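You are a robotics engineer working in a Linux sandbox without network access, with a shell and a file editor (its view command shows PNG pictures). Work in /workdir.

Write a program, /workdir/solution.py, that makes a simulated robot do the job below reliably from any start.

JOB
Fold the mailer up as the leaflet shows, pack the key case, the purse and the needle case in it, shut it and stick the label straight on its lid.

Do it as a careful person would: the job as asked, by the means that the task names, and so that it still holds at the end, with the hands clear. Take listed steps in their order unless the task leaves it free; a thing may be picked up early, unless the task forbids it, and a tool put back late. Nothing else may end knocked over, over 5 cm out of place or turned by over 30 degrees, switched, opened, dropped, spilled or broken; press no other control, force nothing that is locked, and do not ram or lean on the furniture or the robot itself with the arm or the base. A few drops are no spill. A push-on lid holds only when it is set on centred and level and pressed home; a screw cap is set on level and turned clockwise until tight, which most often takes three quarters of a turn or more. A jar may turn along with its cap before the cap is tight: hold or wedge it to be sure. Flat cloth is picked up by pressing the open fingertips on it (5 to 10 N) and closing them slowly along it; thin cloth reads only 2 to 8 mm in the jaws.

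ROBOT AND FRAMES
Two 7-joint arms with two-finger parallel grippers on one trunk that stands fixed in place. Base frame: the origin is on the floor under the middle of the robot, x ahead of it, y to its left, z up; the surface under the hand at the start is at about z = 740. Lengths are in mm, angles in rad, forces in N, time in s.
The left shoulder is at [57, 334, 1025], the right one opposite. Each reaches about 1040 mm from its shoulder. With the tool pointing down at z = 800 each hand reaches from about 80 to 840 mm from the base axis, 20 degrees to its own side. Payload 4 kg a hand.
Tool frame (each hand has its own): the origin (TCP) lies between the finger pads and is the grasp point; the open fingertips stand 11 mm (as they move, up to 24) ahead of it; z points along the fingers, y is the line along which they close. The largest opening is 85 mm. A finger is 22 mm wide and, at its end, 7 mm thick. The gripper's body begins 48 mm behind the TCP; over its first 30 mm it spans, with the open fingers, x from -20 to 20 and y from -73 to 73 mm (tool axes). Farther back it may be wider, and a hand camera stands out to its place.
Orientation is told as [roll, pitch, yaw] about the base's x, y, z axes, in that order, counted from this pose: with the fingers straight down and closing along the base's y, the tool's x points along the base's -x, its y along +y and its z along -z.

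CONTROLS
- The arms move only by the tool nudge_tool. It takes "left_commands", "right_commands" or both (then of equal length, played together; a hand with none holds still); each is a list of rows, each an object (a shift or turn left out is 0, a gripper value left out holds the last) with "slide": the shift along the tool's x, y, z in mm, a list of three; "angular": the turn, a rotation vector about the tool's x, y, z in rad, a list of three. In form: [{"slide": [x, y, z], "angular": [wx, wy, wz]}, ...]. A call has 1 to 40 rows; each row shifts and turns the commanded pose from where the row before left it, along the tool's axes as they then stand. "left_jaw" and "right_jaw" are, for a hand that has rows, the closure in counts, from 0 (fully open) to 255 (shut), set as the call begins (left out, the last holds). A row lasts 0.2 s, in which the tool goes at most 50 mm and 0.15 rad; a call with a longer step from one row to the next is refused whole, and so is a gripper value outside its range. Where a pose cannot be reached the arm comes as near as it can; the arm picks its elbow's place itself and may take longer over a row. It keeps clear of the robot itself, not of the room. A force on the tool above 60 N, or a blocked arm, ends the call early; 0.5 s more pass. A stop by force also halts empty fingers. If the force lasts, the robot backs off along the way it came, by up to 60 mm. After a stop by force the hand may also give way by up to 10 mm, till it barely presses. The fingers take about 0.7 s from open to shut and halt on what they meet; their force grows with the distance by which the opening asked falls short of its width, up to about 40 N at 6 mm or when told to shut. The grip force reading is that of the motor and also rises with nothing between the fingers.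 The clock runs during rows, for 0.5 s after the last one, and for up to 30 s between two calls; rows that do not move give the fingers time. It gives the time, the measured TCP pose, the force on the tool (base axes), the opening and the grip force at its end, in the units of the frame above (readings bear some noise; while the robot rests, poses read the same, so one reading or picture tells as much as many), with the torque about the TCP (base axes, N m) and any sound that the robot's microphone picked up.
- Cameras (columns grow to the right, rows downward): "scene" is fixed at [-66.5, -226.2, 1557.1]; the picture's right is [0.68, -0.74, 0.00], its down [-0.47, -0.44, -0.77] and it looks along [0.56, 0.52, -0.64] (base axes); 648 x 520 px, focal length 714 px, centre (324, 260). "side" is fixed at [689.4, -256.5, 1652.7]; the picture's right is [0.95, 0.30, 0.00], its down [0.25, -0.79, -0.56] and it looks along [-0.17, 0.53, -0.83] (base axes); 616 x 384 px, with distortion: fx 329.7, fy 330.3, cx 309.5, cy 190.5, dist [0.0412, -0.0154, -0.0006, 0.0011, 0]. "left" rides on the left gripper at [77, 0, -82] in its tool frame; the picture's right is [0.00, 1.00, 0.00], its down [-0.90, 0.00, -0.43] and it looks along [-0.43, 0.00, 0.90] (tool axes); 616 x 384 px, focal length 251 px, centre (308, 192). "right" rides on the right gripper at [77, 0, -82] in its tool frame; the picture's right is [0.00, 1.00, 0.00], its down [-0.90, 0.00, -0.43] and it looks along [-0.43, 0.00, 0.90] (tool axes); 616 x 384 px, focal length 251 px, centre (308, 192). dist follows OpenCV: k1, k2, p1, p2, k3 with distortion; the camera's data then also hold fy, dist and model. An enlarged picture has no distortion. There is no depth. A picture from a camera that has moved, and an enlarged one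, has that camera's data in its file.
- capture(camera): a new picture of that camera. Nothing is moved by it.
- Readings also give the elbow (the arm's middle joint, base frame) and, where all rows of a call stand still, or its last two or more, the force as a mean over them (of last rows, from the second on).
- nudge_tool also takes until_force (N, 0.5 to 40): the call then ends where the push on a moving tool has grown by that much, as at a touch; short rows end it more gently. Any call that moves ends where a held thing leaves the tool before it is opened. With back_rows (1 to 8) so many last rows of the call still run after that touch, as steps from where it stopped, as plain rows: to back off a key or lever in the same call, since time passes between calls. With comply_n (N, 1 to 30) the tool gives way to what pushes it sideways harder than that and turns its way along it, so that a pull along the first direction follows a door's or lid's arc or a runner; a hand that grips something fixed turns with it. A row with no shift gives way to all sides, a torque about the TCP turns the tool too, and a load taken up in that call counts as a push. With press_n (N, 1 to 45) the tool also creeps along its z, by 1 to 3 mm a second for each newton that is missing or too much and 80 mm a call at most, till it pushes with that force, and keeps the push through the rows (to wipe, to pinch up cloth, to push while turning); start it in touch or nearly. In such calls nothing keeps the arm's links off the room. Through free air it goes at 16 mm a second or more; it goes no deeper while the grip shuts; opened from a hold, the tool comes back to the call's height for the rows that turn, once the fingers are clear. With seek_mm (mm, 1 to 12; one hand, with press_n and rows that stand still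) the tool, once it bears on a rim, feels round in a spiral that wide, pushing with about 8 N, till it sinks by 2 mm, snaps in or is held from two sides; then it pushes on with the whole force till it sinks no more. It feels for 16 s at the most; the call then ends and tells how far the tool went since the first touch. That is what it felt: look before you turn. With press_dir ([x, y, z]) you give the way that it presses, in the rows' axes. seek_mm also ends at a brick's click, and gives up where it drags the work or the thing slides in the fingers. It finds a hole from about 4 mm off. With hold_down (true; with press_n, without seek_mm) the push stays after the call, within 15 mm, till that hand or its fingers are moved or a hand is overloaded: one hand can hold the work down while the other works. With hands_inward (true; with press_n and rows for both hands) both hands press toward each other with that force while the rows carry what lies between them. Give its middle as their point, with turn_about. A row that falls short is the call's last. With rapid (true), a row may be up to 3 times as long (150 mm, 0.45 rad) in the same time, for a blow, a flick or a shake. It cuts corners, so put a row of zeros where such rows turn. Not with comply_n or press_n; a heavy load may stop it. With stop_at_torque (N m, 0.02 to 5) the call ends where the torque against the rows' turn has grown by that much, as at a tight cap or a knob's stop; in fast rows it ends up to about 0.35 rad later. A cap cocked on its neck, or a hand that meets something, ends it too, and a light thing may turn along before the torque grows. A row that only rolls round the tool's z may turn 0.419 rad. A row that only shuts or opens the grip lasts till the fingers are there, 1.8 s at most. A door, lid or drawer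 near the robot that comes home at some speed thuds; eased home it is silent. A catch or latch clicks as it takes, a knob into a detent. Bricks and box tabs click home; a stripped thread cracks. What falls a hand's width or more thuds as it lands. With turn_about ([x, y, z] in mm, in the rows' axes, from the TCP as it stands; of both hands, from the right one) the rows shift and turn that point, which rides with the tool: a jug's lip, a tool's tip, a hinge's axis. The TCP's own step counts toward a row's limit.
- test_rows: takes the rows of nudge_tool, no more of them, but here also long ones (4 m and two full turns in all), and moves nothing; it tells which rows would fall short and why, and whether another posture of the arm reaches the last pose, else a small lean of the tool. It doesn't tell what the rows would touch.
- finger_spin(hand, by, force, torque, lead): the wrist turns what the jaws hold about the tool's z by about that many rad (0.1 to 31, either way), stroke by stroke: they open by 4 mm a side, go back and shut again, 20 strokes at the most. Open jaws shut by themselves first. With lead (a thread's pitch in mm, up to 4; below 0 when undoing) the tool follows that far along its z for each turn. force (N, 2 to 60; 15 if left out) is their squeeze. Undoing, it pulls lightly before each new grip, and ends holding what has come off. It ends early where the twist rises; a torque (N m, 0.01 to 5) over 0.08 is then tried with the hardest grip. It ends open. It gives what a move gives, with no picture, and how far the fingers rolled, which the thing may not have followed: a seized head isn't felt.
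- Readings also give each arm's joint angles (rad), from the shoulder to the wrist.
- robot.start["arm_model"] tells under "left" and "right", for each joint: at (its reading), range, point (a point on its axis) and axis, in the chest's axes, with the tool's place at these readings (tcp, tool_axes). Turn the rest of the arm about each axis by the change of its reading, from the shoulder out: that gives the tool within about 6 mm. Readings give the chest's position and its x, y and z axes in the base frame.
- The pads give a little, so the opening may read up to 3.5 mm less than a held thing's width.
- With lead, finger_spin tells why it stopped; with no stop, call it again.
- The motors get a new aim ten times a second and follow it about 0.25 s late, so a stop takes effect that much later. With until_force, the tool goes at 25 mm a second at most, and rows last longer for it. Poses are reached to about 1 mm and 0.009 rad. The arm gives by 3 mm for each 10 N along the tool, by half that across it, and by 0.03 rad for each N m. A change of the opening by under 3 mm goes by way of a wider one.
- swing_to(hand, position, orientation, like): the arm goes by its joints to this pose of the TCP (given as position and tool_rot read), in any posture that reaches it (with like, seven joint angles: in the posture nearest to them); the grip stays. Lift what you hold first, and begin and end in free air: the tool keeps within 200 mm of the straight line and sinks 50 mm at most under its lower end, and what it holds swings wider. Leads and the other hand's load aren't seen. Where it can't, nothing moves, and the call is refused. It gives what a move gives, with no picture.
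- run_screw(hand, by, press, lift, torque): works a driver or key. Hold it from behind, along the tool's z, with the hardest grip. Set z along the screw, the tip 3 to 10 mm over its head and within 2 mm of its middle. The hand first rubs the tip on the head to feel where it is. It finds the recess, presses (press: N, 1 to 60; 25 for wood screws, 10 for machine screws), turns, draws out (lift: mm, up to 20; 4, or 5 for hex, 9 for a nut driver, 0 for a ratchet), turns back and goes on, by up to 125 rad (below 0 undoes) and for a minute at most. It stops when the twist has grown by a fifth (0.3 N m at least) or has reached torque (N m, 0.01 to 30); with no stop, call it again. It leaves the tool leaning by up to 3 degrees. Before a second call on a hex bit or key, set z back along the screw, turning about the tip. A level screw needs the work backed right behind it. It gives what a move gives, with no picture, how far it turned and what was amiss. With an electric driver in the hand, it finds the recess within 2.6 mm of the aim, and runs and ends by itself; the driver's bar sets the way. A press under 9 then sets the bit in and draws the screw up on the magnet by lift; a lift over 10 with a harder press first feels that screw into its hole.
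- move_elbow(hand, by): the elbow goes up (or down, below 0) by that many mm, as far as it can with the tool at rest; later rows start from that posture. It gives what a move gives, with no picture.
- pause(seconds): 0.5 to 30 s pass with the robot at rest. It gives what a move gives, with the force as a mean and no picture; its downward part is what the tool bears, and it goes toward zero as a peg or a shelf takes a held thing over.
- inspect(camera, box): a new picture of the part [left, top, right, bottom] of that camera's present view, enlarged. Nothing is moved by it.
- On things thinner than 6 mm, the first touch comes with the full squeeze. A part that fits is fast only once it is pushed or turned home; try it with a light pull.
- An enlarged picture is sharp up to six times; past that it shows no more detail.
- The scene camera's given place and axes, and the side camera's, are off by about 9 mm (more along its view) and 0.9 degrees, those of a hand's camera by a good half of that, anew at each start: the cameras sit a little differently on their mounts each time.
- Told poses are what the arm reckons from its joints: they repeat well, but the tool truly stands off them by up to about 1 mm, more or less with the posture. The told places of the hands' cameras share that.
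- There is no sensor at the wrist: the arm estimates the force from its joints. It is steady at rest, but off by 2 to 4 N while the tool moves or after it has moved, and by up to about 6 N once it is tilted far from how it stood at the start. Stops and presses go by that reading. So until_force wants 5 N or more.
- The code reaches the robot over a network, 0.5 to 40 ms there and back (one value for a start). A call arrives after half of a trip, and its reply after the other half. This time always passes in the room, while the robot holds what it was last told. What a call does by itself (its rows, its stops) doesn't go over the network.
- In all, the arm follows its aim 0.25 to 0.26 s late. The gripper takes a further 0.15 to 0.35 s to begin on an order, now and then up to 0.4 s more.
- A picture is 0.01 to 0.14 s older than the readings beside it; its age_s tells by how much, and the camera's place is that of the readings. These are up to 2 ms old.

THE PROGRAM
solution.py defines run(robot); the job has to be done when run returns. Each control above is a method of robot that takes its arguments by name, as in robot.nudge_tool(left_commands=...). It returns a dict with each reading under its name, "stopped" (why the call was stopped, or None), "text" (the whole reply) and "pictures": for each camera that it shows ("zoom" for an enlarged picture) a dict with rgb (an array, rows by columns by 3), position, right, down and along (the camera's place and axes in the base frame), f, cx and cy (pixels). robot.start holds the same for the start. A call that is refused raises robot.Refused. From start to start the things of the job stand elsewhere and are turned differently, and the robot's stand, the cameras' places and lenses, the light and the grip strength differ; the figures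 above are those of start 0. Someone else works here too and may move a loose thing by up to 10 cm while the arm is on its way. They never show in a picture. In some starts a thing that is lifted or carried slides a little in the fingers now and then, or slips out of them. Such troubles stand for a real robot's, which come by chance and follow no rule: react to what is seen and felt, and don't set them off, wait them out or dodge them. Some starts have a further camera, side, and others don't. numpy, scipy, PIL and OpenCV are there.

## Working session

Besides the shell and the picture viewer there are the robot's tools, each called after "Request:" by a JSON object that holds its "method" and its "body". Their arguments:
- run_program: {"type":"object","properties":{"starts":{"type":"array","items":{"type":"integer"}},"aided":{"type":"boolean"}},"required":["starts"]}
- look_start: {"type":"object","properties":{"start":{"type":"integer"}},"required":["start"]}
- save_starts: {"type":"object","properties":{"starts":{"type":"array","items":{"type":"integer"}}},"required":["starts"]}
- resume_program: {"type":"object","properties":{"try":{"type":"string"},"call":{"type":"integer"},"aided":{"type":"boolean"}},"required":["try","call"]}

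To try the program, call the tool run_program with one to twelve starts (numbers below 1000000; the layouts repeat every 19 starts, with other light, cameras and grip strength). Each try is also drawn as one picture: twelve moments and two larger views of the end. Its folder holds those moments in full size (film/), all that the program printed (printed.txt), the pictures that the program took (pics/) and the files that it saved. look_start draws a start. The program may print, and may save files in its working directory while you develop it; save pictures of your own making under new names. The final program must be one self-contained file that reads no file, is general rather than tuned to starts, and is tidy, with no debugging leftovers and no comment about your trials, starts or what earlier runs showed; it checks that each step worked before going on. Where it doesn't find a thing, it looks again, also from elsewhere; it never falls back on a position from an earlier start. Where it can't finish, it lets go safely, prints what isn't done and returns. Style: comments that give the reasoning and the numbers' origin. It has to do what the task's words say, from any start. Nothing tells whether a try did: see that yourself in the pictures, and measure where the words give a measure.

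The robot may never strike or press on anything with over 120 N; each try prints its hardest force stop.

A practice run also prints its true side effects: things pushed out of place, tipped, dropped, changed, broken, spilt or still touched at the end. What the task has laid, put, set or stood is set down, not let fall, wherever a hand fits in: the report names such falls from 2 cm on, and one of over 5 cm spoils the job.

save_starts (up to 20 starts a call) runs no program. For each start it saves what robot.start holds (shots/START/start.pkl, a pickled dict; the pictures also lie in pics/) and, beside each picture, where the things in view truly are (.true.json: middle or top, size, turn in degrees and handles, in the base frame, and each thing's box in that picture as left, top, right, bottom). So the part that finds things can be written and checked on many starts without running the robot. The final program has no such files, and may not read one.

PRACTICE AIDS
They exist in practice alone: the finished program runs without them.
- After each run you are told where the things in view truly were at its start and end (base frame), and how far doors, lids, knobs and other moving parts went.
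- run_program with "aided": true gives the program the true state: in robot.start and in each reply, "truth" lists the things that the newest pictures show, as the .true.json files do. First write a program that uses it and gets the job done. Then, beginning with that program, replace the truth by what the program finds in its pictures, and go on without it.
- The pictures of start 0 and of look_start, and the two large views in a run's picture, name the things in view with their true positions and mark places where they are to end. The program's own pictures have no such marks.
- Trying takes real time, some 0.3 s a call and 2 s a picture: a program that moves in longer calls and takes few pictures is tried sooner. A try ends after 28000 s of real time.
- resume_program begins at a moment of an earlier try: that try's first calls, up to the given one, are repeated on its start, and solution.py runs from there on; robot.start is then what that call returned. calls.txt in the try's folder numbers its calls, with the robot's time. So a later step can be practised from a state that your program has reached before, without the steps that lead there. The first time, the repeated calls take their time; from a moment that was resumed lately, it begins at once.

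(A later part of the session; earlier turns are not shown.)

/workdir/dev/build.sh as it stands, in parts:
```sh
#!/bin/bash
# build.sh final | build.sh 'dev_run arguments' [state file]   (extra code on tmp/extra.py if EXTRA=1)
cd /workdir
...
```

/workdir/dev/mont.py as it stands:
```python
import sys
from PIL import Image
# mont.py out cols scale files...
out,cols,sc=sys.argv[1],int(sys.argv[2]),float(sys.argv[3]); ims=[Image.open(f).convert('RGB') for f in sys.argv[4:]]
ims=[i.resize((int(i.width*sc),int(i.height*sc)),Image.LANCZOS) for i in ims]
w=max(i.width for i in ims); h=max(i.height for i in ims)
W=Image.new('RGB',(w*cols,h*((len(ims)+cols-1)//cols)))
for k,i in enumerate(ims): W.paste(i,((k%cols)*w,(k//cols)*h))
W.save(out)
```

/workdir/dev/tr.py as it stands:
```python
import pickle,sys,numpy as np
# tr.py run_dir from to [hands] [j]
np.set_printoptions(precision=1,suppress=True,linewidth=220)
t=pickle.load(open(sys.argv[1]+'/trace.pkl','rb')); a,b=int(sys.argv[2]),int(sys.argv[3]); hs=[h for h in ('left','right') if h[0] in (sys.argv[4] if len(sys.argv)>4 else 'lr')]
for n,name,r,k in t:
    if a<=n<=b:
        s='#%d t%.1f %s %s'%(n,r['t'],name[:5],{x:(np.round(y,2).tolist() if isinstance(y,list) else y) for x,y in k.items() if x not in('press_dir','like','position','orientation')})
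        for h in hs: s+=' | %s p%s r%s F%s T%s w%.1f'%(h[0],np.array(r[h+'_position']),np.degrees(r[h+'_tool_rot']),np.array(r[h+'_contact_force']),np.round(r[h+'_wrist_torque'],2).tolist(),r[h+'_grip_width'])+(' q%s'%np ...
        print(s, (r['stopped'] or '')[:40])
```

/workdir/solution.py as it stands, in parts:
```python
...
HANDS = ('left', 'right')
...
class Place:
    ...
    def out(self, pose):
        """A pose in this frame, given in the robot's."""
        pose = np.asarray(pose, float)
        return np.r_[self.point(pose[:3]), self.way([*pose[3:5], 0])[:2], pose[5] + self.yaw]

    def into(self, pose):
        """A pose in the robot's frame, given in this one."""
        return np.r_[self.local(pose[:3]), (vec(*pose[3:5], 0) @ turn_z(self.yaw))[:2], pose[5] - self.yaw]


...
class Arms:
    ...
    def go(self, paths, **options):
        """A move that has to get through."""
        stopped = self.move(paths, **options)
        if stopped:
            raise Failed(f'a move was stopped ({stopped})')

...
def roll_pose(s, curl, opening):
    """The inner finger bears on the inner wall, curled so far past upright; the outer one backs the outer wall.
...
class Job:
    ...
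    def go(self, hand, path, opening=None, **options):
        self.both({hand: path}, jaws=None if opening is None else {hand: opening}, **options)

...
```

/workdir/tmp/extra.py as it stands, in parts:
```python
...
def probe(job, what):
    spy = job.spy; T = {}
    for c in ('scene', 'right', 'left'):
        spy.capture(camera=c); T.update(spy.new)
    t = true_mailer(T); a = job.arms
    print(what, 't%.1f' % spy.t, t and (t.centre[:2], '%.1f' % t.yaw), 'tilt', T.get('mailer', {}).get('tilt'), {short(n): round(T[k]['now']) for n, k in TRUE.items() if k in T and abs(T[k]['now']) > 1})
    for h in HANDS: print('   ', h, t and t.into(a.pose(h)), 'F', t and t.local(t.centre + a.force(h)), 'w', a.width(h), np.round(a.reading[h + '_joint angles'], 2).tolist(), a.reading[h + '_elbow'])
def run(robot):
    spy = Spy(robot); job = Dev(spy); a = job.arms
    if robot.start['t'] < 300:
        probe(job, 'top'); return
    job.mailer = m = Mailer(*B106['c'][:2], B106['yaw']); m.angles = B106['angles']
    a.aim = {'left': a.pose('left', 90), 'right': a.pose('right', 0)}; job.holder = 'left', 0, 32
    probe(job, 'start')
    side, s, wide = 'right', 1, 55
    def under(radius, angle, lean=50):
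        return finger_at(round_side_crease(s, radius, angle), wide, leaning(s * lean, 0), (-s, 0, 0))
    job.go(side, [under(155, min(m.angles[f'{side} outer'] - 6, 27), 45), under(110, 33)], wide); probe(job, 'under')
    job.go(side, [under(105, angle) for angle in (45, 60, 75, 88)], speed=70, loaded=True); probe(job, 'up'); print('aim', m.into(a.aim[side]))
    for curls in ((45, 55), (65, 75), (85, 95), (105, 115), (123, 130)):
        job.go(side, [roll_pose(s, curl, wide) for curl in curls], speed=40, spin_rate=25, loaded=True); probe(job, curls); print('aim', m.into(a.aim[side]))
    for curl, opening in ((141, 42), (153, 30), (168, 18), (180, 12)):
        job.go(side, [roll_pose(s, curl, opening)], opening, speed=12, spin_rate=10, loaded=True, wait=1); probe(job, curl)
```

Request:
{"method": "resume_program", "body": {"try": "078_start103", "call": 143, "aided": true}}

```text
start 103: the program ran to its end; ended at 248 s after 3 calls; force stops 0; side effects: or box is still touched; or box flap is still touched; picture: runs/080_start103/film.png
truly, at the start (base frame, mm): mailer middle [372.0, 331.0, 741.0], turned -105.0 degrees; key case middle [326.0, 596.0, 748.0], turned -96.0 degrees; mailer inside top [375.0, 330.0, 743.0], turned -105.0 degrees; purse middle [603.0, 492.0, 749.0], turned -64.0 degrees; needle case middle [460.0, 751.0, 748.0], turned -81.0 degrees; label middle [668.0, 40.0, 815.0], turned -59.0 degrees; mailer left inner wall middle [424.0, 532.0, 741.0], turned to 0.0 degrees (shut 90.0, open 0.0); mailer left wall top middle [415.0, 496.0, 741.0], turned to 0.0 degrees (shut 90.0, open 0.0); mailer left back ear middle [494.0, 425.0, 741.0], turned to 0.0 degrees (shut 90.0, open 0.0); mailer right back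 ear middle [432.0, 188.0, 741.0], turned to 0.0 degrees (shut 90.0, open 0.0); mailer right lid wing middle [528.0, 173.0, 741.0], turned to 0.0 degrees (shut 90.0, open 0.0); mailer left outer wall middle [405.0, 459.0, 741.0], turned to 0.0 degrees (shut 90.0, open 0.0); mailer right inner wall middle [319.0, 129.0, 741.0], turned to 0.0 degrees (shut 90.0, open 0.0); mailer left lid wing middle [585.0, 391.0, 741.0], turned to 0.0 degrees (shut 90.0, open 0.0); mailer right wall top middle [328.0, 165.0, 741.0], turned to 0.0 degrees (shut 90.0, open 0.0); leather gusset middle [543.0, -153.0, 805.0], turned -90.0 degrees
truly, at the end (base frame, mm): mailer middle [461.0, 311.0, 741.0], turned -101.0 degrees; key case middle [380.0, 666.0, 748.0], turned 90.0 degrees; mailer inside top [465.0, 310.0, 743.0], turned -101.0 degrees; purse middle [605.0, 621.0, 749.0], turned 89.0 degrees; needle case middle [460.0, 751.0, 748.0], turned -81.0 degrees; label middle [668.0, 40.0, 815.0], turned -59.0 degrees; mailer tuck flap middle [469.0, 309.0, 940.0], turned to 52.5 degrees (shut 90.0, open 0.0); mailer right outer wall middle [435.0, 180.0, 742.0], turned to 0.1 degrees (shut 90.0, open 0.0); mailer right front ear middle [370.0, 204.0, 774.0], turned to -6.7 degrees (shut 90.0, open 0.0); mailer front wall middle [397.0, 324.0, 776.0], turned to 84.1 degrees (shut 90.0, open 0.0); mailer right back ear middle [498.0, 179.0, 775.0], turned to 0.1 degrees (shut 90.0, open 0.0); mailer right wall top middle [428.0, 143.0, 742.0], turned to -0.0 degrees (shut 90.0, open 0.0); mailer back wall middle [522.0, 299.0, 776.0], turned to 89.6 degrees (shut 90.0, open 0.0); mailer lid middle [509.0, 301.0, 869.0], turned to 12.9 degrees (shut 90.0, open 0.0); mailer right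 lid wing middle [487.0, 191.0, 869.0], turned to 0.5 degrees (shut 90.0, open 0.0); mailer right inner wall middle [420.0, 107.0, 742.0], turned to -0.0 degrees (shut 90.0, open 0.0)
truly, parts that move: mailer left inner wall turns from 90 (shut) to 0 (open) degrees: 0 at the start, 0 to 0 on the way, -0 at the end; mailer left wall top turns from 90 (shut) to 0 (open) degrees: 0 at the start, 0 to 0 on the way, -0 at the end; mailer left back ear turns from 90 (shut) to 0 (open) degrees: 0 at the start, 0 to 0.3 on the way, 0.3 at the end; mailer right back ear turns from 90 (shut) to 0 (open) degrees: 0 at the start, 0 to 0.1 on the way, 0.1 at the end; mailer right lid wing turns from 90 (shut) to 0 (open) degrees: 0 at the start, 0 to 0.5 on the way, 0.5 at the end; mailer left outer wall turns from 90 (shut) to 0 (open) degrees: 0 at the start, 0 to 0.4 on the way, 0 at the end; mailer right inner wall turns from 90 (shut) to 0 (open) degrees: 0 at the start, 0 to 0 on the way, -0 at the end; mailer left lid wing turns from 90 (shut) to 0 (open) degrees: 0 at the start, 0 to 0.4 on the way, 0.4 at the end
top t0.0 (array([461. , 310.8]), '-101.2') tilt 0 {'front': 84, 'back': 90, 'lid': 13, 'flap': 52, 'rfe': -7}
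    left [  1.1 -17.9 210.9   0.2 -13.8 180.2] F [-3.7 -1.8  5.2] w 5.6 [0.5, 0.1, 0.55, 2.06, -0.14, 0.78, -1.25] [100.8, 315.0, 1443.1]
    right [ 50.6 -17.4   7.1  46.2 -12.  270.6] F [10.9 -3.9 32.7] w 0.0 [0.84, 0.98, -0.16, 1.8, 0.11, -0.45, 1.96] [297.0, -75.1, 1261.0]
```

```bash
cd /workdir; cut -c1-200 runs/079_start106/printed.txt | grep -v "^    left" | head -24; ls runs/080_start103/pics; python dev/mont.py tmp/m.png 2 1 $(ls runs/080_start103/pics/*.png | tail -3); python dev/tr.py runs/076_start90 157 157 lr j | cut -c1-260
```

```text
start t0.0 (array([467., 329.]), '-94.7') tilt 0 {'front': 84, 'back': 85, 'lfe': 87, 'lbe': 87, 'rt': 1, 'ri': 16}
    right [254.2   0.4  88.6  45.1   0.1  90.2] F [ 2.2 -1.5 -2.5] w 69.5 [0.38, 0.7, -0.07, 2.0, -1.57, 0.62, 0.92] [313.1, -234.0, 1347.0]
under t494.1 (array([467., 329.]), '-94.7') tilt 0 {'front': 84, 'back': 85, 'lfe': 87, 'lbe': 87, 'ro': 41, 'rt': 1, 'ri': 16, 'rfe': 86}
    right [204.1   0.5  37.3  49.8   0.4  90.6] F [ 1.3 -2.  -3.6] w 55.6 [0.43, 0.89, -0.09, 1.94, -1.85, 0.67, 1.2] [359.1, -199.0, 1290.1]
up t496.2 (array([467., 329.]), '-94.7') tilt 0 {'front': 84, 'back': 85, 'lfe': 87, 'lbe': 87, 'ro': 85, 'rt': 3, 'ri': 18, 'rfe': 89, 'rbe': 90}
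    right [115.5  -0.4  81.7  49.8   0.3  90.5] F [ 1.3 -0.2 -1. ] w 55.6 [0.56, 0.85, -0.15, 1.75, -1.71, 0.52, 0.87] [331.0, -168.0, 1303.1]
aim [115.7  -0.1  82.2  50.    0.   90. ]
(45, 55) t498.2 (array([467., 329.]), '-94.7') tilt 0 {'front': 84, 'back': 85, 'lfe': 87, 'lbe': 87, 'ro': 90, 'rt': 16, 'ri': 41, 'rfe': 91, 'rbe': 91}
    right [ 76.7   0.8  80.4  45.2 -11.3  86. ] F [ 1.1  1.2 -0.1] w 56.0 [0.79, 0.82, -0.05, 1.74, -2.14, 0.32, 1.09] [279.9, -114.9, 1312.2]
aim [ 77.4   0.9  78.8  45.  -11.9  85.5]
(65, 75) t499.5 (array([467., 329.]), '-94.7') tilt 0 {'front': 84, 'back': 85, 'lfe': 87, 'lbe': 87, 'ro': 90, 'rt': 16, 'ri': 63, 'rfe': 91, 'rbe': 91}
    right [ 75.2   2.   67.8  35.7 -16.9  85. ] F [ 0.2 -2.  -1.2] w 55.6 [0.9, 0.82, -0.06, 1.67, -2.15, 0.05, 1.05] [256.0, -94.1, 1313.0]
aim [ 75.3   1.4  67.5  35.7 -17.1  84.7]
(85, 95) t500.9 (array([467., 329.]), '-94.7') tilt 0 {'front': 84, 'back': 85, 'lfe': 87, 'lbe': 87, 'ro': 90, 'rt': 16, 'ri': 84, 'rfe': 91, 'rbe': 92}
    right [ 73.4   1.9  56.3  26.2 -20.8  85.3] F [-1.1 -1.9 -1.4] w 55.6 [0.9, 0.86, -0.19, 1.54, -2.17, -0.29, 1.11] [261.1, -83.2, 1300.2]
aim [ 73.6   1.7  56.2  26.3 -20.8  85.1]
(105, 115) t502.2 (array([467., 329.]), '-94.7') tilt 0 {'front': 84, 'back': 85, 'lfe': 87, 'lbe': 87, 'ro': 90, 'rt': 14, 'ri': 104, 'rfe': 90, 'rbe': 91}
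    right [ 72.4   1.8  42.7  16.8 -20.1  87.2] F [-0.4 -0.2  1.1] w 55.6 [0.87, 0.95, -0.35, 1.34, -2.27, -0.62, 1.33] [284.0, -72.1, 1270.8]
aim [ 72.6   1.7  42.3  16.8 -20.3  86.9]
(123, 130) t503.1 (array([467., 329.]), '-94.7') tilt 0 {'front': 84, 'back': 85, 'lfe': 87, 'lbe': 87, 'ro': 86, 'rt': 12, 'ri': 118, 'rfe': 89, 'rbe': 89}
    right [ 72.8   2.   26.8  10.3 -19.8  88.5] F [-0.7  0.2 -0.4] w 56.4 [0.92, 1.03, -0.35, 1.18, -2.35, -0.8, 1.45] [283.9, -49.0, 1244.1]
aim [ 72.3   1.7  27.2  10.3 -20.1  88.1]
141 t505.7 (array([466.4, 328.8]), '-95.0') tilt 0 {'front': 85, 'back': 85, 'lfe': 87, 'lbe': 87, 'ro': 89, 'rt': 11, 'ri': 131, 'rfe': 89, 'rbe': 90}
    right [ 78.9   1.4  27.3   5.8 -19.8  89.8] F [-2.  -1.  -0.8] w 42.8 [0.93, 1.06, -0.37, 1.09, -2.36, -0.93, 1.51] [282.0, -39.1, 1233.1]
176_scene.json
176_scene.png
177_right.json
177_right.png
178_left.json
178_left.png
#157 t258.9 nudge {} | l p[448.7 302.1 975.1] r[ 13.1   0.1 -95.2] F[-1.8  3.7 10.1] T[0.53, 0.01, 0.15] w3.3 q[0.43, 0.13, 0.42, 2.01, -0.09, 0.79, -1.45] | r p[446.7 235.4 763.4] r[ 47.1 -11.2  -9.6] F[ -9.5 -12.4  31.4] T[0.24, -0.12, -0.12] w0.0 q[0.56, 1.
```

View /workdir/tmp/m.png

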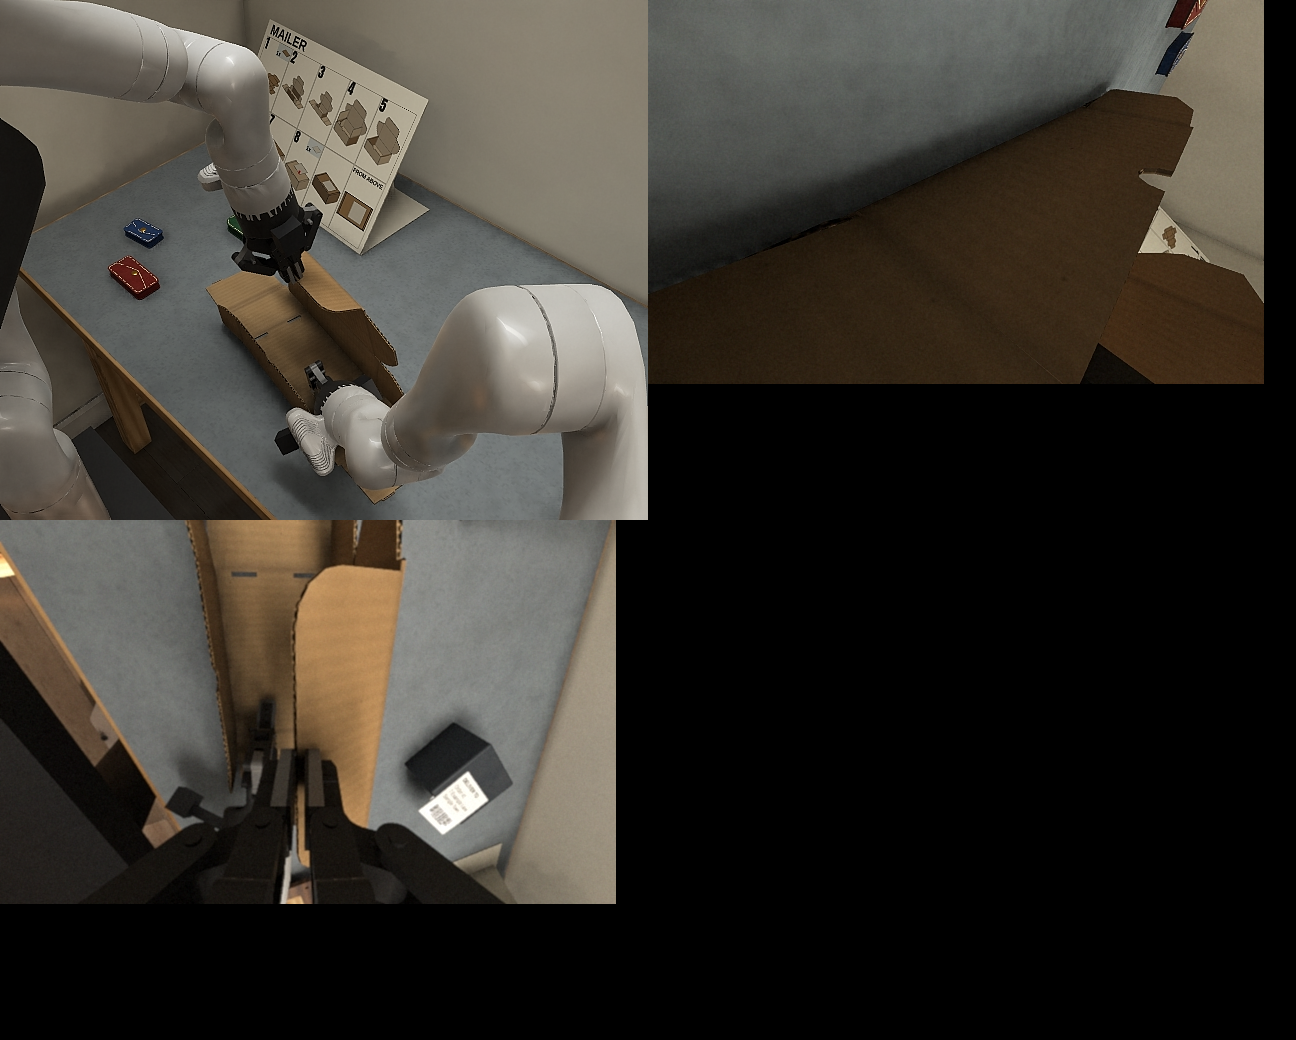

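```bash
cd /workdir; python - <<'E'
s=open('tmp/extra.py').read()
a=s.index("    for curls in ((45, 55)"); b=s.index("    for curl, opening in")
s=s[:a]+"    job.go(side, [roll_pose(s, curl, wide) for curl in (*range(45, 116, 10), 123, 130)], speed=40, spin_rate=25, loaded=True); probe(job, 'rolled'); print('aim', m.into(a.aim[side]))\n"+s[b:]
s=s.replace("for h in HANDS: print","for h in ['right']: print")
open('tmp/extra.py','w').write(s)
E
cat src/*.py dev/tail.py tmp/extra.py > solution.py; python -m py_compile solution.py
```

```text
(no output)
```

Request:
{"method": "resume_program", "body": {"try": "078_start106", "call": 270, "aided": true}}

```text
start 106: the program ran to its end; ended at 510 s after 33 calls; force stops 0; side effects: or box is still touched; or box right inner is still touched; picture: runs/081_start106/film.png
truly, at the start (base frame, mm): mailer middle [419.0, 266.0, 741.0], turned -86.0 degrees; key case middle [367.0, 606.0, 748.0], turned -110.0 degrees; mailer inside top [423.0, 267.0, 743.0], turned -86.0 degrees; purse middle [513.0, 533.0, 749.0], turned 77.0 degrees; needle case middle [553.0, 711.0, 748.0], turned -39.0 degrees; label middle [641.0, -2.0, 815.0], turned -107.0 degrees; mailer right inner wall middle [433.0, 59.0, 741.0], turned to 0.0 degrees (shut 90.0, open 0.0); mailer right wall top middle [430.0, 96.0, 741.0], turned to 0.0 degrees (shut 90.0, open 0.0); mailer right front ear middle [333.0, 138.0, 741.0], turned to -0.0 degrees (shut 90.0, open 0.0); mailer right outer wall middle [428.0, 134.0, 741.0], turned to 0.0 degrees (shut 90.0, open 0.0); mailer left inner wall middle [406.0, 474.0, 741.0], turned to 0.0 degrees (shut 90.0, open 0.0); leather gusset middle [543.0, -153.0, 805.0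], turned -90.0 degrees; mailer left wall top middle [409.0, 437.0, 741.0], turned to 0.0 degrees (shut 90.0, open 0.0); pocket wall middle [484.0, -205.0, 805.0], turned -90.0 degrees; mailer right back ear middle [522.0, 150.0, 741.0], turned to 0.0 degrees (shut 90.0, open 0.0); mailer left outer wall middle [411.0, 399.0, 741.0], turned to 0.0 degrees (shut 90.0, open 0.0)
truly, at the end (base frame, mm): mailer middle [467.0, 329.0, 741.0], turned -95.0 degrees; key case middle [380.0, 663.0, 748.0], turned 90.0 degrees; mailer inside top [471.0, 329.0, 743.0], turned -95.0 degrees; purse middle [470.0, 634.0, 749.0], turned 90.0 degrees; needle case middle [553.0, 711.0, 748.0], turned -39.0 degrees; label middle [641.0, -2.0, 815.0], turned -107.0 degrees; mailer right inner wall middle [460.0, 241.0, 781.0], turned to 124.7 degrees (shut 90.0, open 0.0); mailer right wall top middle [459.0, 234.0, 813.0], turned to 48.5 degrees (shut 90.0, open 0.0); mailer right outer wall middle [459.0, 231.0, 776.0], turned to 90.3 degrees (shut 90.0, open 0.0); mailer right front ear middle [422.0, 238.0, 777.0], turned to 89.9 degrees (shut 90.0, open 0.0); mailer right back ear middle [496.0, 232.0, 777.0], turned to 89.9 degrees (shut 90.0, open 0.0); mailer left front ear middle [438.0, 428.0, 777.0], turned to 86.7 degrees (shut 90.0, open 0.0); mailer left back ear middle [512.0, 422.0, 777.0], turned to 86.9 degrees (shut 90.0, open 0.0); mailer front wall middle [403.0, 334.0, 776.0], turned to 84.9 degrees (shut 90.0, open 0.0); mailer back wall middle [531.0, 324.0, 776.0], turned to 85.2 degrees (shut 90.0, open 0.0); mailer left outer wall middle [478.0, 462.0, 742.0], turned to 0.1 degrees (shut 90.0, open 0.0)
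truly, parts that move: mailer right inner wall turns from 90 (shut) to 0 (open) degrees: 0 at the start, 0 to 137 on the way, 124.7 at the end; mailer right wall top turns from 90 (shut) to 0 (open) degrees: 0 at the start, 0 to 48.5 on the way, 48.5 at the end; mailer right front ear turns from 90 (shut) to 0 (open) degrees: -0 at the start, -0 to 89.9 on the way, 89.9 at the end; mailer right outer wall turns from 90 (shut) to 0 (open) degrees: 0 at the start, 0 to 90.4 on the way, 90.3 at the end; mailer left inner wall turns from 90 (shut) to 0 (open) degrees: 0 at the start, 0 to 0 on the way, 0 at the end; mailer left wall top turns from 90 (shut) to 0 (open) degrees: 0 at the start, 0 to 0 on the way, 0 at the end; mailer right back ear turns from 90 (shut) to 0 (open) degrees: 0 at the start, 0 to 90.7 on the way, 89.9 at the end; mailer left outer wall turns from 90 (shut) to 0 (open) degrees: 0 at the start, 0 to 0.1 on the way, 0.1 at the end
start t0.0 (array([467., 329.]), '-94.7') tilt 0 {'front': 84, 'back': 85, 'lfe': 87, 'lbe': 87, 'rt': 1, 'ri': 16}
    right [254.7   0.5  88.6  45.1   0.1  90.2] F [ 2.2 -1.5 -2.5] w 69.5 [0.38, 0.7, -0.07, 2.0, -1.57, 0.62, 0.92] [313.0, -233.9, 1346.8]
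under t494.2 (array([467., 329.]), '-94.7') tilt 0 {'front': 84, 'back': 85, 'lfe': 87, 'lbe': 87, 'ro': 41, 'rt': 1, 'ri': 16, 'rfe': 86}
    right [203.3   0.8  37.4  49.9   0.   90.2] F [ 1.4 -1.  -2.1] w 55.6 [0.43, 0.89, -0.09, 1.94, -1.87, 0.67, 1.21] [359.1, -197.9, 1290.1]
up t496.4 (array([467., 329.]), '-94.7') tilt 0 {'front': 84, 'back': 85, 'lfe': 87, 'lbe': 87, 'ro': 85, 'rt': 3, 'ri': 18, 'rfe': 89, 'rbe': 90}
    right [115.    0.2  81.8  49.9   0.   90.2] F [ 0.6  0.1 -1.9] w 55.6 [0.56, 0.85, -0.15, 1.75, -1.73, 0.52, 0.88] [331.0, -168.0, 1302.9]
aim [115.7  -0.1  82.2  50.    0.   90. ]
rolled t501.1 (array([467., 329.]), '-94.7') tilt 0 {'front': 84, 'back': 85, 'lfe': 87, 'lbe': 87, 'ro': 89, 'rt': 12, 'ri': 119, 'rfe': 89, 'rbe': 91}
    right [ 71.7   1.1  26.6  10.3 -19.9  88.7] F [-0.4 -0.1  1.5] w 55.6 [0.92, 1.03, -0.36, 1.18, -2.34, -0.8, 1.44] [283.9, -49.0, 1243.9]
aim [ 72.3   1.7  27.2  10.3 -20.1  88.1]
141 t503.0 (array([467., 329.]), '-94.7') tilt 0 {'front': 84, 'back': 85, 'lfe': 87, 'lbe': 87, 'ro': 89, 'rt': 10, 'ri': 133, 'rfe': 90, 'rbe': 90}
    right [ 79.5   0.7  29.7   5.5 -20.   89.4] F [ 1.3 -1.9 -1.8] w 40.4 [0.93, 1.06, -0.38, 1.09, -2.36, -0.94, 1.51] [282.0, -38.8, 1233.0]
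153 t505.1 (array([467., 329.]), '-94.7') tilt 0 {'front': 85, 'back': 85, 'lfe': 87, 'lbe': 87, 'ro': 90, 'rt': 14, 'ri': 137, 'rfe': 90, 'rbe': 90}
    right [ 83.9   0.3  32.    0.9 -19.8  89.9] F [-3.9 -0.3 -2.5] w 30.4 [0.96, 1.1, -0.39, 0.97, -2.38, -1.08, 1.58] [279.9, -27.1, 1218.0]
168 t507.0 (array([467., 329.]), '-94.7') tilt 0 {'front': 85, 'back': 85, 'lfe': 87, 'lbe': 87, 'ro': 90, 'rt': 36, 'ri': 129, 'rfe': 90, 'rbe': 90}
    right [ 89.6   0.4  31.9   0.1 -19.8  90.3] F [-5.7  1.6 -2. ] w 19.2 [0.96, 1.1, -0.39, 0.98, -2.38, -1.09, 1.58] [280.1, -27.9, 1218.8]
180 t510.2 (array([467., 329.]), '-94.7') tilt 0 {'front': 85, 'back': 85, 'lfe': 87, 'lbe': 87, 'ro': 90, 'rt': 48, 'ri': 125, 'rfe': 90, 'rbe': 90}
    right [ 92.5   0.1  32.    0.3 -19.8  90.3] F [-6.7  1.5 -2.9] w 13.3 [0.95, 1.09, -0.39, 1.0, -2.37, -1.08, 1.57] [281.2, -31.0, 1221.9]
```

```bash
cd /workdir; cut -c1-200 runs/081_start106/printed.txt; cat runs/081_start106/log.txt
```

```text
start t0.0 (array([467., 329.]), '-94.7') tilt 0 {'front': 84, 'back': 85, 'lfe': 87, 'lbe': 87, 'rt': 1, 'ri': 16}
    right [254.7   0.5  88.6  45.1   0.1  90.2] F [ 2.2 -1.5 -2.5] w 69.5 [0.38, 0.7, -0.07, 2.0, -1.57, 0.62, 0.92] [313.0, -233.9, 1346.8]
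under t494.2 (array([467., 329.]), '-94.7') tilt 0 {'front': 84, 'back': 85, 'lfe': 87, 'lbe': 87, 'ro': 41, 'rt': 1, 'ri': 16, 'rfe': 86}
    right [203.3   0.8  37.4  49.9   0.   90.2] F [ 1.4 -1.  -2.1] w 55.6 [0.43, 0.89, -0.09, 1.94, -1.87, 0.67, 1.21] [359.1, -197.9, 1290.1]
up t496.4 (array([467., 329.]), '-94.7') tilt 0 {'front': 84, 'back': 85, 'lfe': 87, 'lbe': 87, 'ro': 85, 'rt': 3, 'ri': 18, 'rfe': 89, 'rbe': 90}
    right [115.    0.2  81.8  49.9   0.   90.2] F [ 0.6  0.1 -1.9] w 55.6 [0.56, 0.85, -0.15, 1.75, -1.73, 0.52, 0.88] [331.0, -168.0, 1302.9]
aim [115.7  -0.1  82.2  50.    0.   90. ]
rolled t501.1 (array([467., 329.]), '-94.7') tilt 0 {'front': 84, 'back': 85, 'lfe': 87, 'lbe': 87, 'ro': 89, 'rt': 12, 'ri': 119, 'rfe': 89, 'rbe': 91}
    right [ 71.7   1.1  26.6  10.3 -19.9  88.7] F [-0.4 -0.1  1.5] w 55.6 [0.92, 1.03, -0.36, 1.18, -2.34, -0.8, 1.44] [283.9, -49.0, 1243.9]
aim [ 72.3   1.7  27.2  10.3 -20.1  88.1]
141 t503.0 (array([467., 329.]), '-94.7') tilt 0 {'front': 84, 'back': 85, 'lfe': 87, 'lbe': 87, 'ro': 89, 'rt': 10, 'ri': 133, 'rfe': 90, 'rbe': 90}
    right [ 79.5   0.7  29.7   5.5 -20.   89.4] F [ 1.3 -1.9 -1.8] w 40.4 [0.93, 1.06, -0.38, 1.09, -2.36, -0.94, 1.51] [282.0, -38.8, 1233.0]
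153 t505.1 (array([467., 329.]), '-94.7') tilt 0 {'front': 85, 'back': 85, 'lfe': 87, 'lbe': 87, 'ro': 90, 'rt': 14, 'ri': 137, 'rfe': 90, 'rbe': 90}
    right [ 83.9   0.3  32.    0.9 -19.8  89.9] F [-3.9 -0.3 -2.5] w 30.4 [0.96, 1.1, -0.39, 0.97, -2.38, -1.08, 1.58] [279.9, -27.1, 1218.0]
168 t507.0 (array([467., 329.]), '-94.7') tilt 0 {'front': 85, 'back': 85, 'lfe': 87, 'lbe': 87, 'ro': 90, 'rt': 36, 'ri': 129, 'rfe': 90, 'rbe': 90}
    right [ 89.6   0.4  31.9   0.1 -19.8  90.3] F [-5.7  1.6 -2. ] w 19.2 [0.96, 1.1, -0.39, 0.98, -2.38, -1.09, 1.58] [280.1, -27.9, 1218.8]
180 t510.2 (array([467., 329.]), '-94.7') tilt 0 {'front': 85, 'back': 85, 'lfe': 87, 'lbe': 87, 'ro': 90, 'rt': 48, 'ri': 125, 'rfe': 90, 'rbe': 90}
    right [ 92.5   0.1  32.    0.3 -19.8  90.3] F [-6.7  1.5 -2.9] w 13.3 [0.95, 1.09, -0.39, 1.0, -2.37, -1.08, 1.57] [281.2, -31.0, 1221.9]
  #20 STOP stopped in row 4 (right hand): the held thing left the tool; the commanded pose is now the measured one
  #29 STOP stopped in row 3 (right hand): the held thing left the tool; the commanded pose is now the measured one
```

```bash
cd /workdir; python - <<'E'
s=open('tmp/extra.py').read()
a=s.index("    job.go(side, [under(155"); b=s.index("    job.go(side, [roll_pose(s, curl, wide) for curl in (*range")
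s=s[:a]+"    print('would aim', under(105, 88)); a.aim[side] = m.out(under(105, 88))\n"+s[b:]
s=s.replace("for h in ['right']: print","for h in HANDS: print")
open('tmp/extra.py','w').write(s)
E
cat src/*.py dev/tail.py tmp/extra.py > solution.py; python -m py_compile solution.py
```

```text
(no output)
```

Request:
{"method": "resume_program", "body": {"try": "078_start106", "call": 272, "aided": true}}

```text
start 106: the program ran to its end; ended at 513 s after 25 calls; force stops 0; side effects: or box is still touched; or box right side is still touched; or box right inner is still touched; picture: runs/082_start106/film.png
truly, at the start (base frame, mm): mailer middle [419.0, 266.0, 741.0], turned -86.0 degrees; key case middle [367.0, 606.0, 748.0], turned -110.0 degrees; mailer inside top [423.0, 267.0, 743.0], turned -86.0 degrees; purse middle [513.0, 533.0, 749.0], turned 77.0 degrees; needle case middle [553.0, 711.0, 748.0], turned -39.0 degrees; label middle [641.0, -2.0, 815.0], turned -107.0 degrees; mailer right inner wall middle [433.0, 59.0, 741.0], turned to 0.0 degrees (shut 90.0, open 0.0); mailer right wall top middle [430.0, 96.0, 741.0], turned to 0.0 degrees (shut 90.0, open 0.0); mailer right front ear middle [333.0, 138.0, 741.0], turned to -0.0 degrees (shut 90.0, open 0.0); mailer right outer wall middle [428.0, 134.0, 741.0], turned to 0.0 degrees (shut 90.0, open 0.0); mailer left inner wall middle [406.0, 474.0, 741.0], turned to 0.0 degrees (shut 90.0, open 0.0); leather gusset middle [543.0, -153.0, 805.0], turned -90.0 degrees; mailer left wall top middle [409.0, 437.0, 741.0], turned to 0.0 degrees (shut 90.0, open 0.0); pocket wall middle [484.0, -205.0, 805.0], turned -90.0 degrees; mailer right back ear middle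 [522.0, 150.0, 741.0], turned to 0.0 degrees (shut 90.0, open 0.0); mailer left outer wall middle [411.0, 399.0, 741.0], turned to 0.0 degrees (shut 90.0, open 0.0)
truly, at the end (base frame, mm): mailer middle [467.0, 329.0, 741.0], turned -95.0 degrees; key case middle [380.0, 663.0, 748.0], turned 90.0 degrees; mailer inside top [471.0, 328.0, 743.0], turned -95.0 degrees; purse middle [470.0, 634.0, 749.0], turned 90.0 degrees; needle case middle [553.0, 711.0, 748.0], turned -39.0 degrees; label middle [641.0, -2.0, 815.0], turned -107.0 degrees; mailer right wall top middle [459.0, 234.0, 813.0], turned to 53.4 degrees (shut 90.0, open 0.0); mailer right inner wall middle [459.0, 239.0, 781.0], turned to 122.0 degrees (shut 90.0, open 0.0); mailer right outer wall middle [458.0, 231.0, 776.0], turned to 90.4 degrees (shut 90.0, open 0.0); mailer right front ear middle [422.0, 237.0, 777.0], turned to 90.0 degrees (shut 90.0, open 0.0); mailer right back ear middle [495.0, 231.0, 777.0], turned to 90.0 degrees (shut 90.0, open 0.0); mailer left front ear middle [439.0, 428.0, 777.0], turned to 86.7 degrees (shut 90.0, open 0.0); mailer left back ear middle [512.0, 422.0, 777.0], turned to 86.9 degrees (shut 90.0, open 0.0); mailer front wall middle [403.0, 334.0, 776.0], turned to 85.2 degrees (shut 90.0, open 0.0); mailer back wall middle [531.0, 323.0, 776.0], turned to 85.4 degrees (shut 90.0, open 0.0); mailer left outer wall middle [478.0, 461.0, 742.0], turned to 0.1 degrees (shut 90.0, open 0.0)
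truly, parts that move: mailer right inner wall turns from 90 (shut) to 0 (open) degrees: 0 at the start, 0 to 136.9 on the way, 122 at the end; mailer right wall top turns from 90 (shut) to 0 (open) degrees: 0 at the start, 0 to 53.4 on the way, 53.4 at the end; mailer right front ear turns from 90 (shut) to 0 (open) degrees: -0 at the start, -0 to 90 on the way, 90 at the end; mailer right outer wall turns from 90 (shut) to 0 (open) degrees: 0 at the start, 0 to 90.4 on the way, 90.4 at the end; mailer left inner wall turns from 90 (shut) to 0 (open) degrees: 0 at the start, 0 to 0 on the way, 0 at the end; mailer left wall top turns from 90 (shut) to 0 (open) degrees: 0 at the start, 0 to 0 on the way, 0 at the end; mailer right back ear turns from 90 (shut) to 0 (open) degrees: 0 at the start, 0 to 90.5 on the way, 90 at the end; mailer left outer wall turns from 90 (shut) to 0 (open) degrees: 0 at the start, 0 to 0.1 on the way, 0.1 at the end
0. ] F [-1.6 -3.2 32.5] w 0.0 [-0.47, 0.75, -0.27, 1.9, -0.09, 0.6, -1.15] [311.1, 463.9, 1334.8]
    right [115.7   0.3  81.6  49.8   0.2  90.1] F [ 0.7 -2.7 -0.4] w 55.6 [0.56, 0.85, -0.14, 1.75, -1.72, 0.52, 0.87] [330.0, -166.9, 1302.8]
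would aim [115.7  -0.   82.2  50.   -0.   90. ]
rolled t502.0 (array([467., 329.]), '-94.7') tilt 0 {'front': 84, 'back': 85, 'lfe': 87, 'lbe': 87, 'ro': 86, 'rt': 12, 'ri': 118, 'rfe': 89, 'rbe': 90}
    left [-39.3  -0.4   4.9 -14.3  -0.2 180. ] F [-2.3 -3.3 31.6] w 0.0 [-0.47, 0.75, -0.27, 1.9, -0.09, 0.6, -1.15] [311.1, 463.9, 1334.8]
    right [ 72.7   2.1  26.5  10.1 -19.9  88.4] F [ 1.4 -0.8  0.5] w 56.4 [0.92, 1.03, -0.36, 1.18, -2.34, -0.8, 1.45] [282.8, -47.9, 1244.2]
aim [ 72.3   1.7  27.2  10.3 -20.1  88.1]
141 t505.0 (array([466.6, 328.8]), '-95.0') tilt 0 {'front': 85, 'back': 85, 'lfe': 87, 'lbe': 87, 'ro': 90, 'rt': 10, 'ri': 131, 'rfe': 90, 'rbe': 90}
    left [-38.8  -0.6   4.9 -14.4  -0.3 180.2] F [-1.6 -3.9 31.6] w 0.0 [-0.47, 0.75, -0.27, 1.9, -0.1, 0.6, -1.15] [311.1, 463.9, 1334.8]
    right [ 78.8   1.4  29.6   5.6 -19.9  89.4] F [ 1.1 -1.9 -1.4] w 41.6 [0.94, 1.06, -0.37, 1.09, -2.37, -0.94, 1.51] [280.9, -39.0, 1233.0]
153 t507.1 (array([466.6, 328.8]), '-95.0') tilt 0 {'front': 85, 'back': 85, 'lfe': 87, 'lbe': 87, 'ro': 90, 'rt': 15, 'ri': 137, 'rfe': 90, 'rbe': 90}
    left [-39.   -0.5   4.9 -14.4  -0.3 180.2] F [-1.1 -4.1 32.3] w 0.0 [-0.47, 0.75, -0.27, 1.9, -0.1, 0.6, -1.15] [311.1, 463.9, 1334.8]
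    right [ 84.9   1.   32.7   0.9 -20.1  90.1] F [ 1.7  1.2 -4.8] w 29.2 [0.96, 1.1, -0.38, 0.98, -2.38, -1.08, 1.57] [278.0, -27.1, 1219.0]
168 t510.6 (array([466.6, 328.8]), '-95.0') tilt 0 {'front': 85, 'back': 85, 'lfe': 87, 'lbe': 87, 'ro': 90, 'rt': 33, 'ri': 130, 'rfe': 90, 'rbe': 90}
    left [-39.   -0.5   4.9 -14.4  -0.3 180.2] F [-0.6 -4.1 32.4] w 0.0 [-0.47, 0.75, -0.27, 1.9, -0.1, 0.6, -1.15] [311.1, 463.9, 1334.8]
    right [ 89.6  -0.5  34.5   0.4 -20.1  90.6] F [ 0.8 -2.4 -3.7] w 20.0 [0.96, 1.09, -0.38, 0.99, -2.38, -1.09, 1.57] [277.9, -29.1, 1222.1]
180 t513.3 (array([466.8, 328.8]), '-95.0') tilt 0 {'front': 85, 'back': 85, 'lfe': 87, 'lbe': 87, 'ro': 90, 'rt': 53, 'ri': 122, 'rfe': 90, 'rbe': 90}
    left [-39.   -0.5   4.9 -14.4  -0.3 180.3] F [ 0.1 -3.7 32.8] w 0.0 [-0.47, 0.75, -0.27, 1.9, -0.1, 0.6, -1.15] [311.1, 463.9, 1334.8]
    right [ 93.4   0.1  34.7   0.2 -20.   90.5] F [ 1.9 -3.2 -0.7] w 12.0 [0.96, 1.08, -0.38, 1.0, -2.37, -1.08, 1.57] [278.9, -31.0, 1224.1]
```

```bash
cd /workdir; cut -c1-200 runs/082_start106/printed.txt | head -9; cat runs/082_start106/log.txt;  python dev/mont.py tmp/m.png 3 0.8 $(ls runs/082_start106/pics/*.png | tail -18 | head -6)
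```

```text
start t0.0 (array([467., 329.]), '-94.7') tilt 0 {'front': 84, 'back': 85, 'lfe': 87, 'lbe': 87, 'ro': 84, 'rt': 3, 'ri': 18, 'rfe': 89, 'rbe': 90}
    left [-39.3  -0.4   5.  -14.4  -0.2 180. ] F [-1.6 -3.2 32.5] w 0.0 [-0.47, 0.75, -0.27, 1.9, -0.09, 0.6, -1.15] [311.1, 463.9, 1334.8]
    right [115.7   0.3  81.6  49.8   0.2  90.1] F [ 0.7 -2.7 -0.4] w 55.6 [0.56, 0.85, -0.14, 1.75, -1.72, 0.52, 0.87] [330.0, -166.9, 1302.8]
would aim [115.7  -0.   82.2  50.   -0.   90. ]
rolled t502.0 (array([467., 329.]), '-94.7') tilt 0 {'front': 84, 'back': 85, 'lfe': 87, 'lbe': 87, 'ro': 86, 'rt': 12, 'ri': 118, 'rfe': 89, 'rbe': 90}
    left [-39.3  -0.4   4.9 -14.3  -0.2 180. ] F [-2.3 -3.3 31.6] w 0.0 [-0.47, 0.75, -0.27, 1.9, -0.09, 0.6, -1.15] [311.1, 463.9, 1334.8]
    right [ 72.7   2.1  26.5  10.1 -19.9  88.4] F [ 1.4 -0.8  0.5] w 56.4 [0.92, 1.03, -0.36, 1.18, -2.34, -0.8, 1.45] [282.8, -47.9, 1244.2]
aim [ 72.3   1.7  27.2  10.3 -20.1  88.1]
141 t505.0 (array([466.6, 328.8]), '-95.0') tilt 0 {'front': 85, 'back': 85, 'lfe': 87, 'lbe': 87, 'ro': 90, 'rt': 10, 'ri': 131, 'rfe': 90, 'rbe': 90}
  #8 STOP stopped in row 4 (right hand): the held thing left the tool; the commanded pose is now the measured one
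  #17 STOP stopped in row 4 (right hand): the held thing left the tool; the commanded pose is now the measured one
```

```bash
cd /workdir; cp tmp/extra.py tmp/extra_106.py; python - <<'E'
s=open('tmp/extra.py').read()
a=s.index("    side, s, wide =")
s=s[:a]+"    print(robot.start['text'])\n"
open('tmp/extra.py','w').write(s)
E
cat src/*.py dev/tail.py tmp/extra.py > solution.py; python -m py_compile solution.py
```

```text
(no output)
```

Request:
{"method": "resume_program", "body": {"try": "078_start106", "call": 273, "aided": true}}

```text
start 106: the program ran to its end; ended at 503 s after 3 calls; force stops 0; side effects: or box is still touched; or box right side is still touched; or box right inner is still touched; or box right roll is still touched; picture: runs/083_start106/film.png
truly, at the start (base frame, mm): mailer middle [419.0, 266.0, 741.0], turned -86.0 degrees; key case middle [367.0, 606.0, 748.0], turned -110.0 degrees; mailer inside top [423.0, 267.0, 743.0], turned -86.0 degrees; purse middle [513.0, 533.0, 749.0], turned 77.0 degrees; needle case middle [553.0, 711.0, 748.0], turned -39.0 degrees; label middle [641.0, -2.0, 815.0], turned -107.0 degrees; mailer right inner wall middle [433.0, 59.0, 741.0], turned to 0.0 degrees (shut 90.0, open 0.0); mailer right wall top middle [430.0, 96.0, 741.0], turned to 0.0 degrees (shut 90.0, open 0.0); mailer right front ear middle [333.0, 138.0, 741.0], turned to -0.0 degrees (shut 90.0, open 0.0); mailer right outer wall middle [428.0, 134.0, 741.0], turned to 0.0 degrees (shut 90.0, open 0.0); mailer left inner wall middle [406.0, 474.0, 741.0], turned to 0.0 degrees (shut 90.0, open 0.0); leather gusset middle [543.0, -153.0, 805.0], turned -90.0 degrees; mailer left wall top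 middle [409.0, 437.0, 741.0], turned to 0.0 degrees (shut 90.0, open 0.0); pocket wall middle [484.0, -205.0, 805.0], turned -90.0 degrees; mailer right back ear middle [522.0, 150.0, 741.0], turned to 0.0 degrees (shut 90.0, open 0.0); mailer left outer wall middle [411.0, 399.0, 741.0], turned to 0.0 degrees (shut 90.0, open 0.0)
truly, at the end (base frame, mm): mailer middle [467.0, 329.0, 741.0], turned -95.0 degrees; key case middle [380.0, 663.0, 748.0], turned 90.0 degrees; mailer inside top [471.0, 329.0, 743.0], turned -95.0 degrees; purse middle [470.0, 634.0, 749.0], turned 90.0 degrees; needle case middle [553.0, 711.0, 748.0], turned -39.0 degrees; label middle [641.0, -2.0, 815.0], turned -107.0 degrees; mailer right inner wall middle [461.0, 254.0, 810.0], turned to 101.0 degrees (shut 90.0, open 0.0); mailer right outer wall middle [459.0, 226.0, 776.0], turned to 81.3 degrees (shut 90.0, open 0.0); mailer right front ear middle [422.0, 237.0, 777.0], turned to 88.1 degrees (shut 90.0, open 0.0); mailer right wall top middle [458.0, 221.0, 813.0], turned to 9.1 degrees (shut 90.0, open 0.0); mailer right back ear middle [496.0, 231.0, 777.0], turned to 89.0 degrees (shut 90.0, open 0.0); mailer left front ear middle [438.0, 429.0, 777.0], turned to 86.7 degrees (shut 90.0, open 0.0); mailer left back ear middle [512.0, 422.0, 777.0], turned to 87.0 degrees (shut 90.0, open 0.0); mailer front wall middle [402.0, 335.0, 776.0], turned to 84.0 degrees (shut 90.0, open 0.0); mailer back wall middle [532.0, 324.0, 776.0], turned to 84.8 degrees (shut 90.0, open 0.0); mailer left outer wall middle [478.0, 462.0, 742.0], turned to 0.1 degrees (shut 90.0, open 0.0)
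truly, parts that move: mailer right inner wall turns from 90 (shut) to 0 (open) degrees: 0 at the start, 0 to 101 on the way, 101 at the end; mailer right wall top turns from 90 (shut) to 0 (open) degrees: 0 at the start, 0 to 9.1 on the way, 9.1 at the end; mailer right front ear turns from 90 (shut) to 0 (open) degrees: -0 at the start, -0 to 88.6 on the way, 88.1 at the end; mailer right outer wall turns from 90 (shut) to 0 (open) degrees: 0 at the start, 0 to 84.5 on the way, 81.3 at the end; mailer left inner wall turns from 90 (shut) to 0 (open) degrees: 0 at the start, 0 to 0 on the way, 0 at the end; mailer left wall top turns from 90 (shut) to 0 (open) degrees: 0 at the start, 0 to 0 on the way, 0 at the end; mailer right back ear turns from 90 (shut) to 0 (open) degrees: 0 at the start, 0 to 90.5 on the way, 89 at the end; mailer left outer wall turns from 90 (shut) to 0 (open) degrees: 0 at the start, 0 to 0.1 on the way, 0.1 at the end
start t0.0 (array([467., 329.]), '-94.7') tilt 0 {'front': 84, 'back': 85, 'lfe': 87, 'lbe': 87, 'ro': 81, 'rt': 9, 'ri': 101, 'rfe': 88, 'rbe': 89}
    left [-39.3  -0.3   5.  -14.4  -0.2 180. ] F [-2.4 -3.7 32.2] w 0.0 [-0.47, 0.75, -0.27, 1.9, -0.1, 0.6, -1.15] [311.1, 463.9, 1334.8]
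    right [ 71.4   3.   27.3  10.1 -20.1  88.4] F [-0.5 -0.6 -2.7] w 70.5 [0.92, 1.03, -0.35, 1.17, -2.35, -0.8, 1.45] [283.0, -47.9, 1242.8]
t: 503.4
left_position: [470.3, 374.1, 768.2]
left_tool_rot: [0.004, -0.251, -1.653]
left_contact_force: [-3.5, 2.7, 32.2]
left_still pressing with: 32
left_wrist_torque: [0.04, 0.05, -0.02]
left_grip_width: 0.0
left_grasp_force: 29.9
left_joint angles: [-0.471, 0.747, -0.271, 1.895, -0.096, 0.604, -1.147]
left_elbow: [311.1, 463.9, 1334.8]
right_position: [455.7, 254.1, 789.5]
right_tool_rot: [-0.194, 0.344, 2.999]
right_contact_force: [-0.6, 0.6, -2.7]
right_wrist_torque: [0.0, -0.2, -0.01]
right_grip_width: 70.5
right_grasp_force: 0.6
right_joint angles: [0.92, 1.03, -0.351, 1.171, -2.347, -0.805, 1.45]
right_elbow: [283.0, -47.9, 1242.8]
right joints allow a turn about the tool's z of: [4.887, -1.745]
chest position: [-0.4, -0.4, 1024.8]
chest axes: [[1.0, 0.0, 0.0006], [0.0, 1.0, 0.0004], [-0.0006, -0.0004, 1.0]]
```

```bash
cd /workdir; cut -c1-300 runs/083_start106/printed.txt | head -40; python dev/mont.py tmp/m.png 2 1 $(ls runs/083_start106/pics/*.png | tail -3)
```

```text
start t0.0 (array([467., 329.]), '-94.7') tilt 0 {'front': 84, 'back': 85, 'lfe': 87, 'lbe': 87, 'ro': 81, 'rt': 9, 'ri': 101, 'rfe': 88, 'rbe': 89}
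    left [-39.3  -0.3   5.  -14.4  -0.2 180. ] F [-2.4 -3.7 32.2] w 0.0 [-0.47, 0.75, -0.27, 1.9, -0.1, 0.6, -1.15] [311.1, 463.9, 1334.8]
    right [ 71.4   3.   27.3  10.1 -20.1  88.4] F [-0.5 -0.6 -2.7] w 70.5 [0.92, 1.03, -0.35, 1.17, -2.35, -0.8, 1.45] [283.0, -47.9, 1242.8]
t: 503.4
left_position: [470.3, 374.1, 768.2]
left_tool_rot: [0.004, -0.251, -1.653]
left_contact_force: [-3.5, 2.7, 32.2]
left_still pressing with: 32
left_wrist_torque: [0.04, 0.05, -0.02]
left_grip_width: 0.0
left_grasp_force: 29.9
left_joint angles: [-0.471, 0.747, -0.271, 1.895, -0.096, 0.604, -1.147]
left_elbow: [311.1, 463.9, 1334.8]
right_position: [455.7, 254.1, 789.5]
right_tool_rot: [-0.194, 0.344, 2.999]
right_contact_force: [-0.6, 0.6, -2.7]
right_wrist_torque: [0.0, -0.2, -0.01]
right_grip_width: 70.5
right_grasp_force: 0.6
right_joint angles: [0.92, 1.03, -0.351, 1.171, -2.347, -0.805, 1.45]
right_elbow: [283.0, -47.9, 1242.8]
right joints allow a turn about the tool's z of: [4.887, -1.745]
chest position: [-0.4, -0.4, 1024.8]
chest axes: [[1.0, 0.0, 0.0006], [0.0, 1.0, 0.0004], [-0.0006, -0.0004, 1.0]]
```

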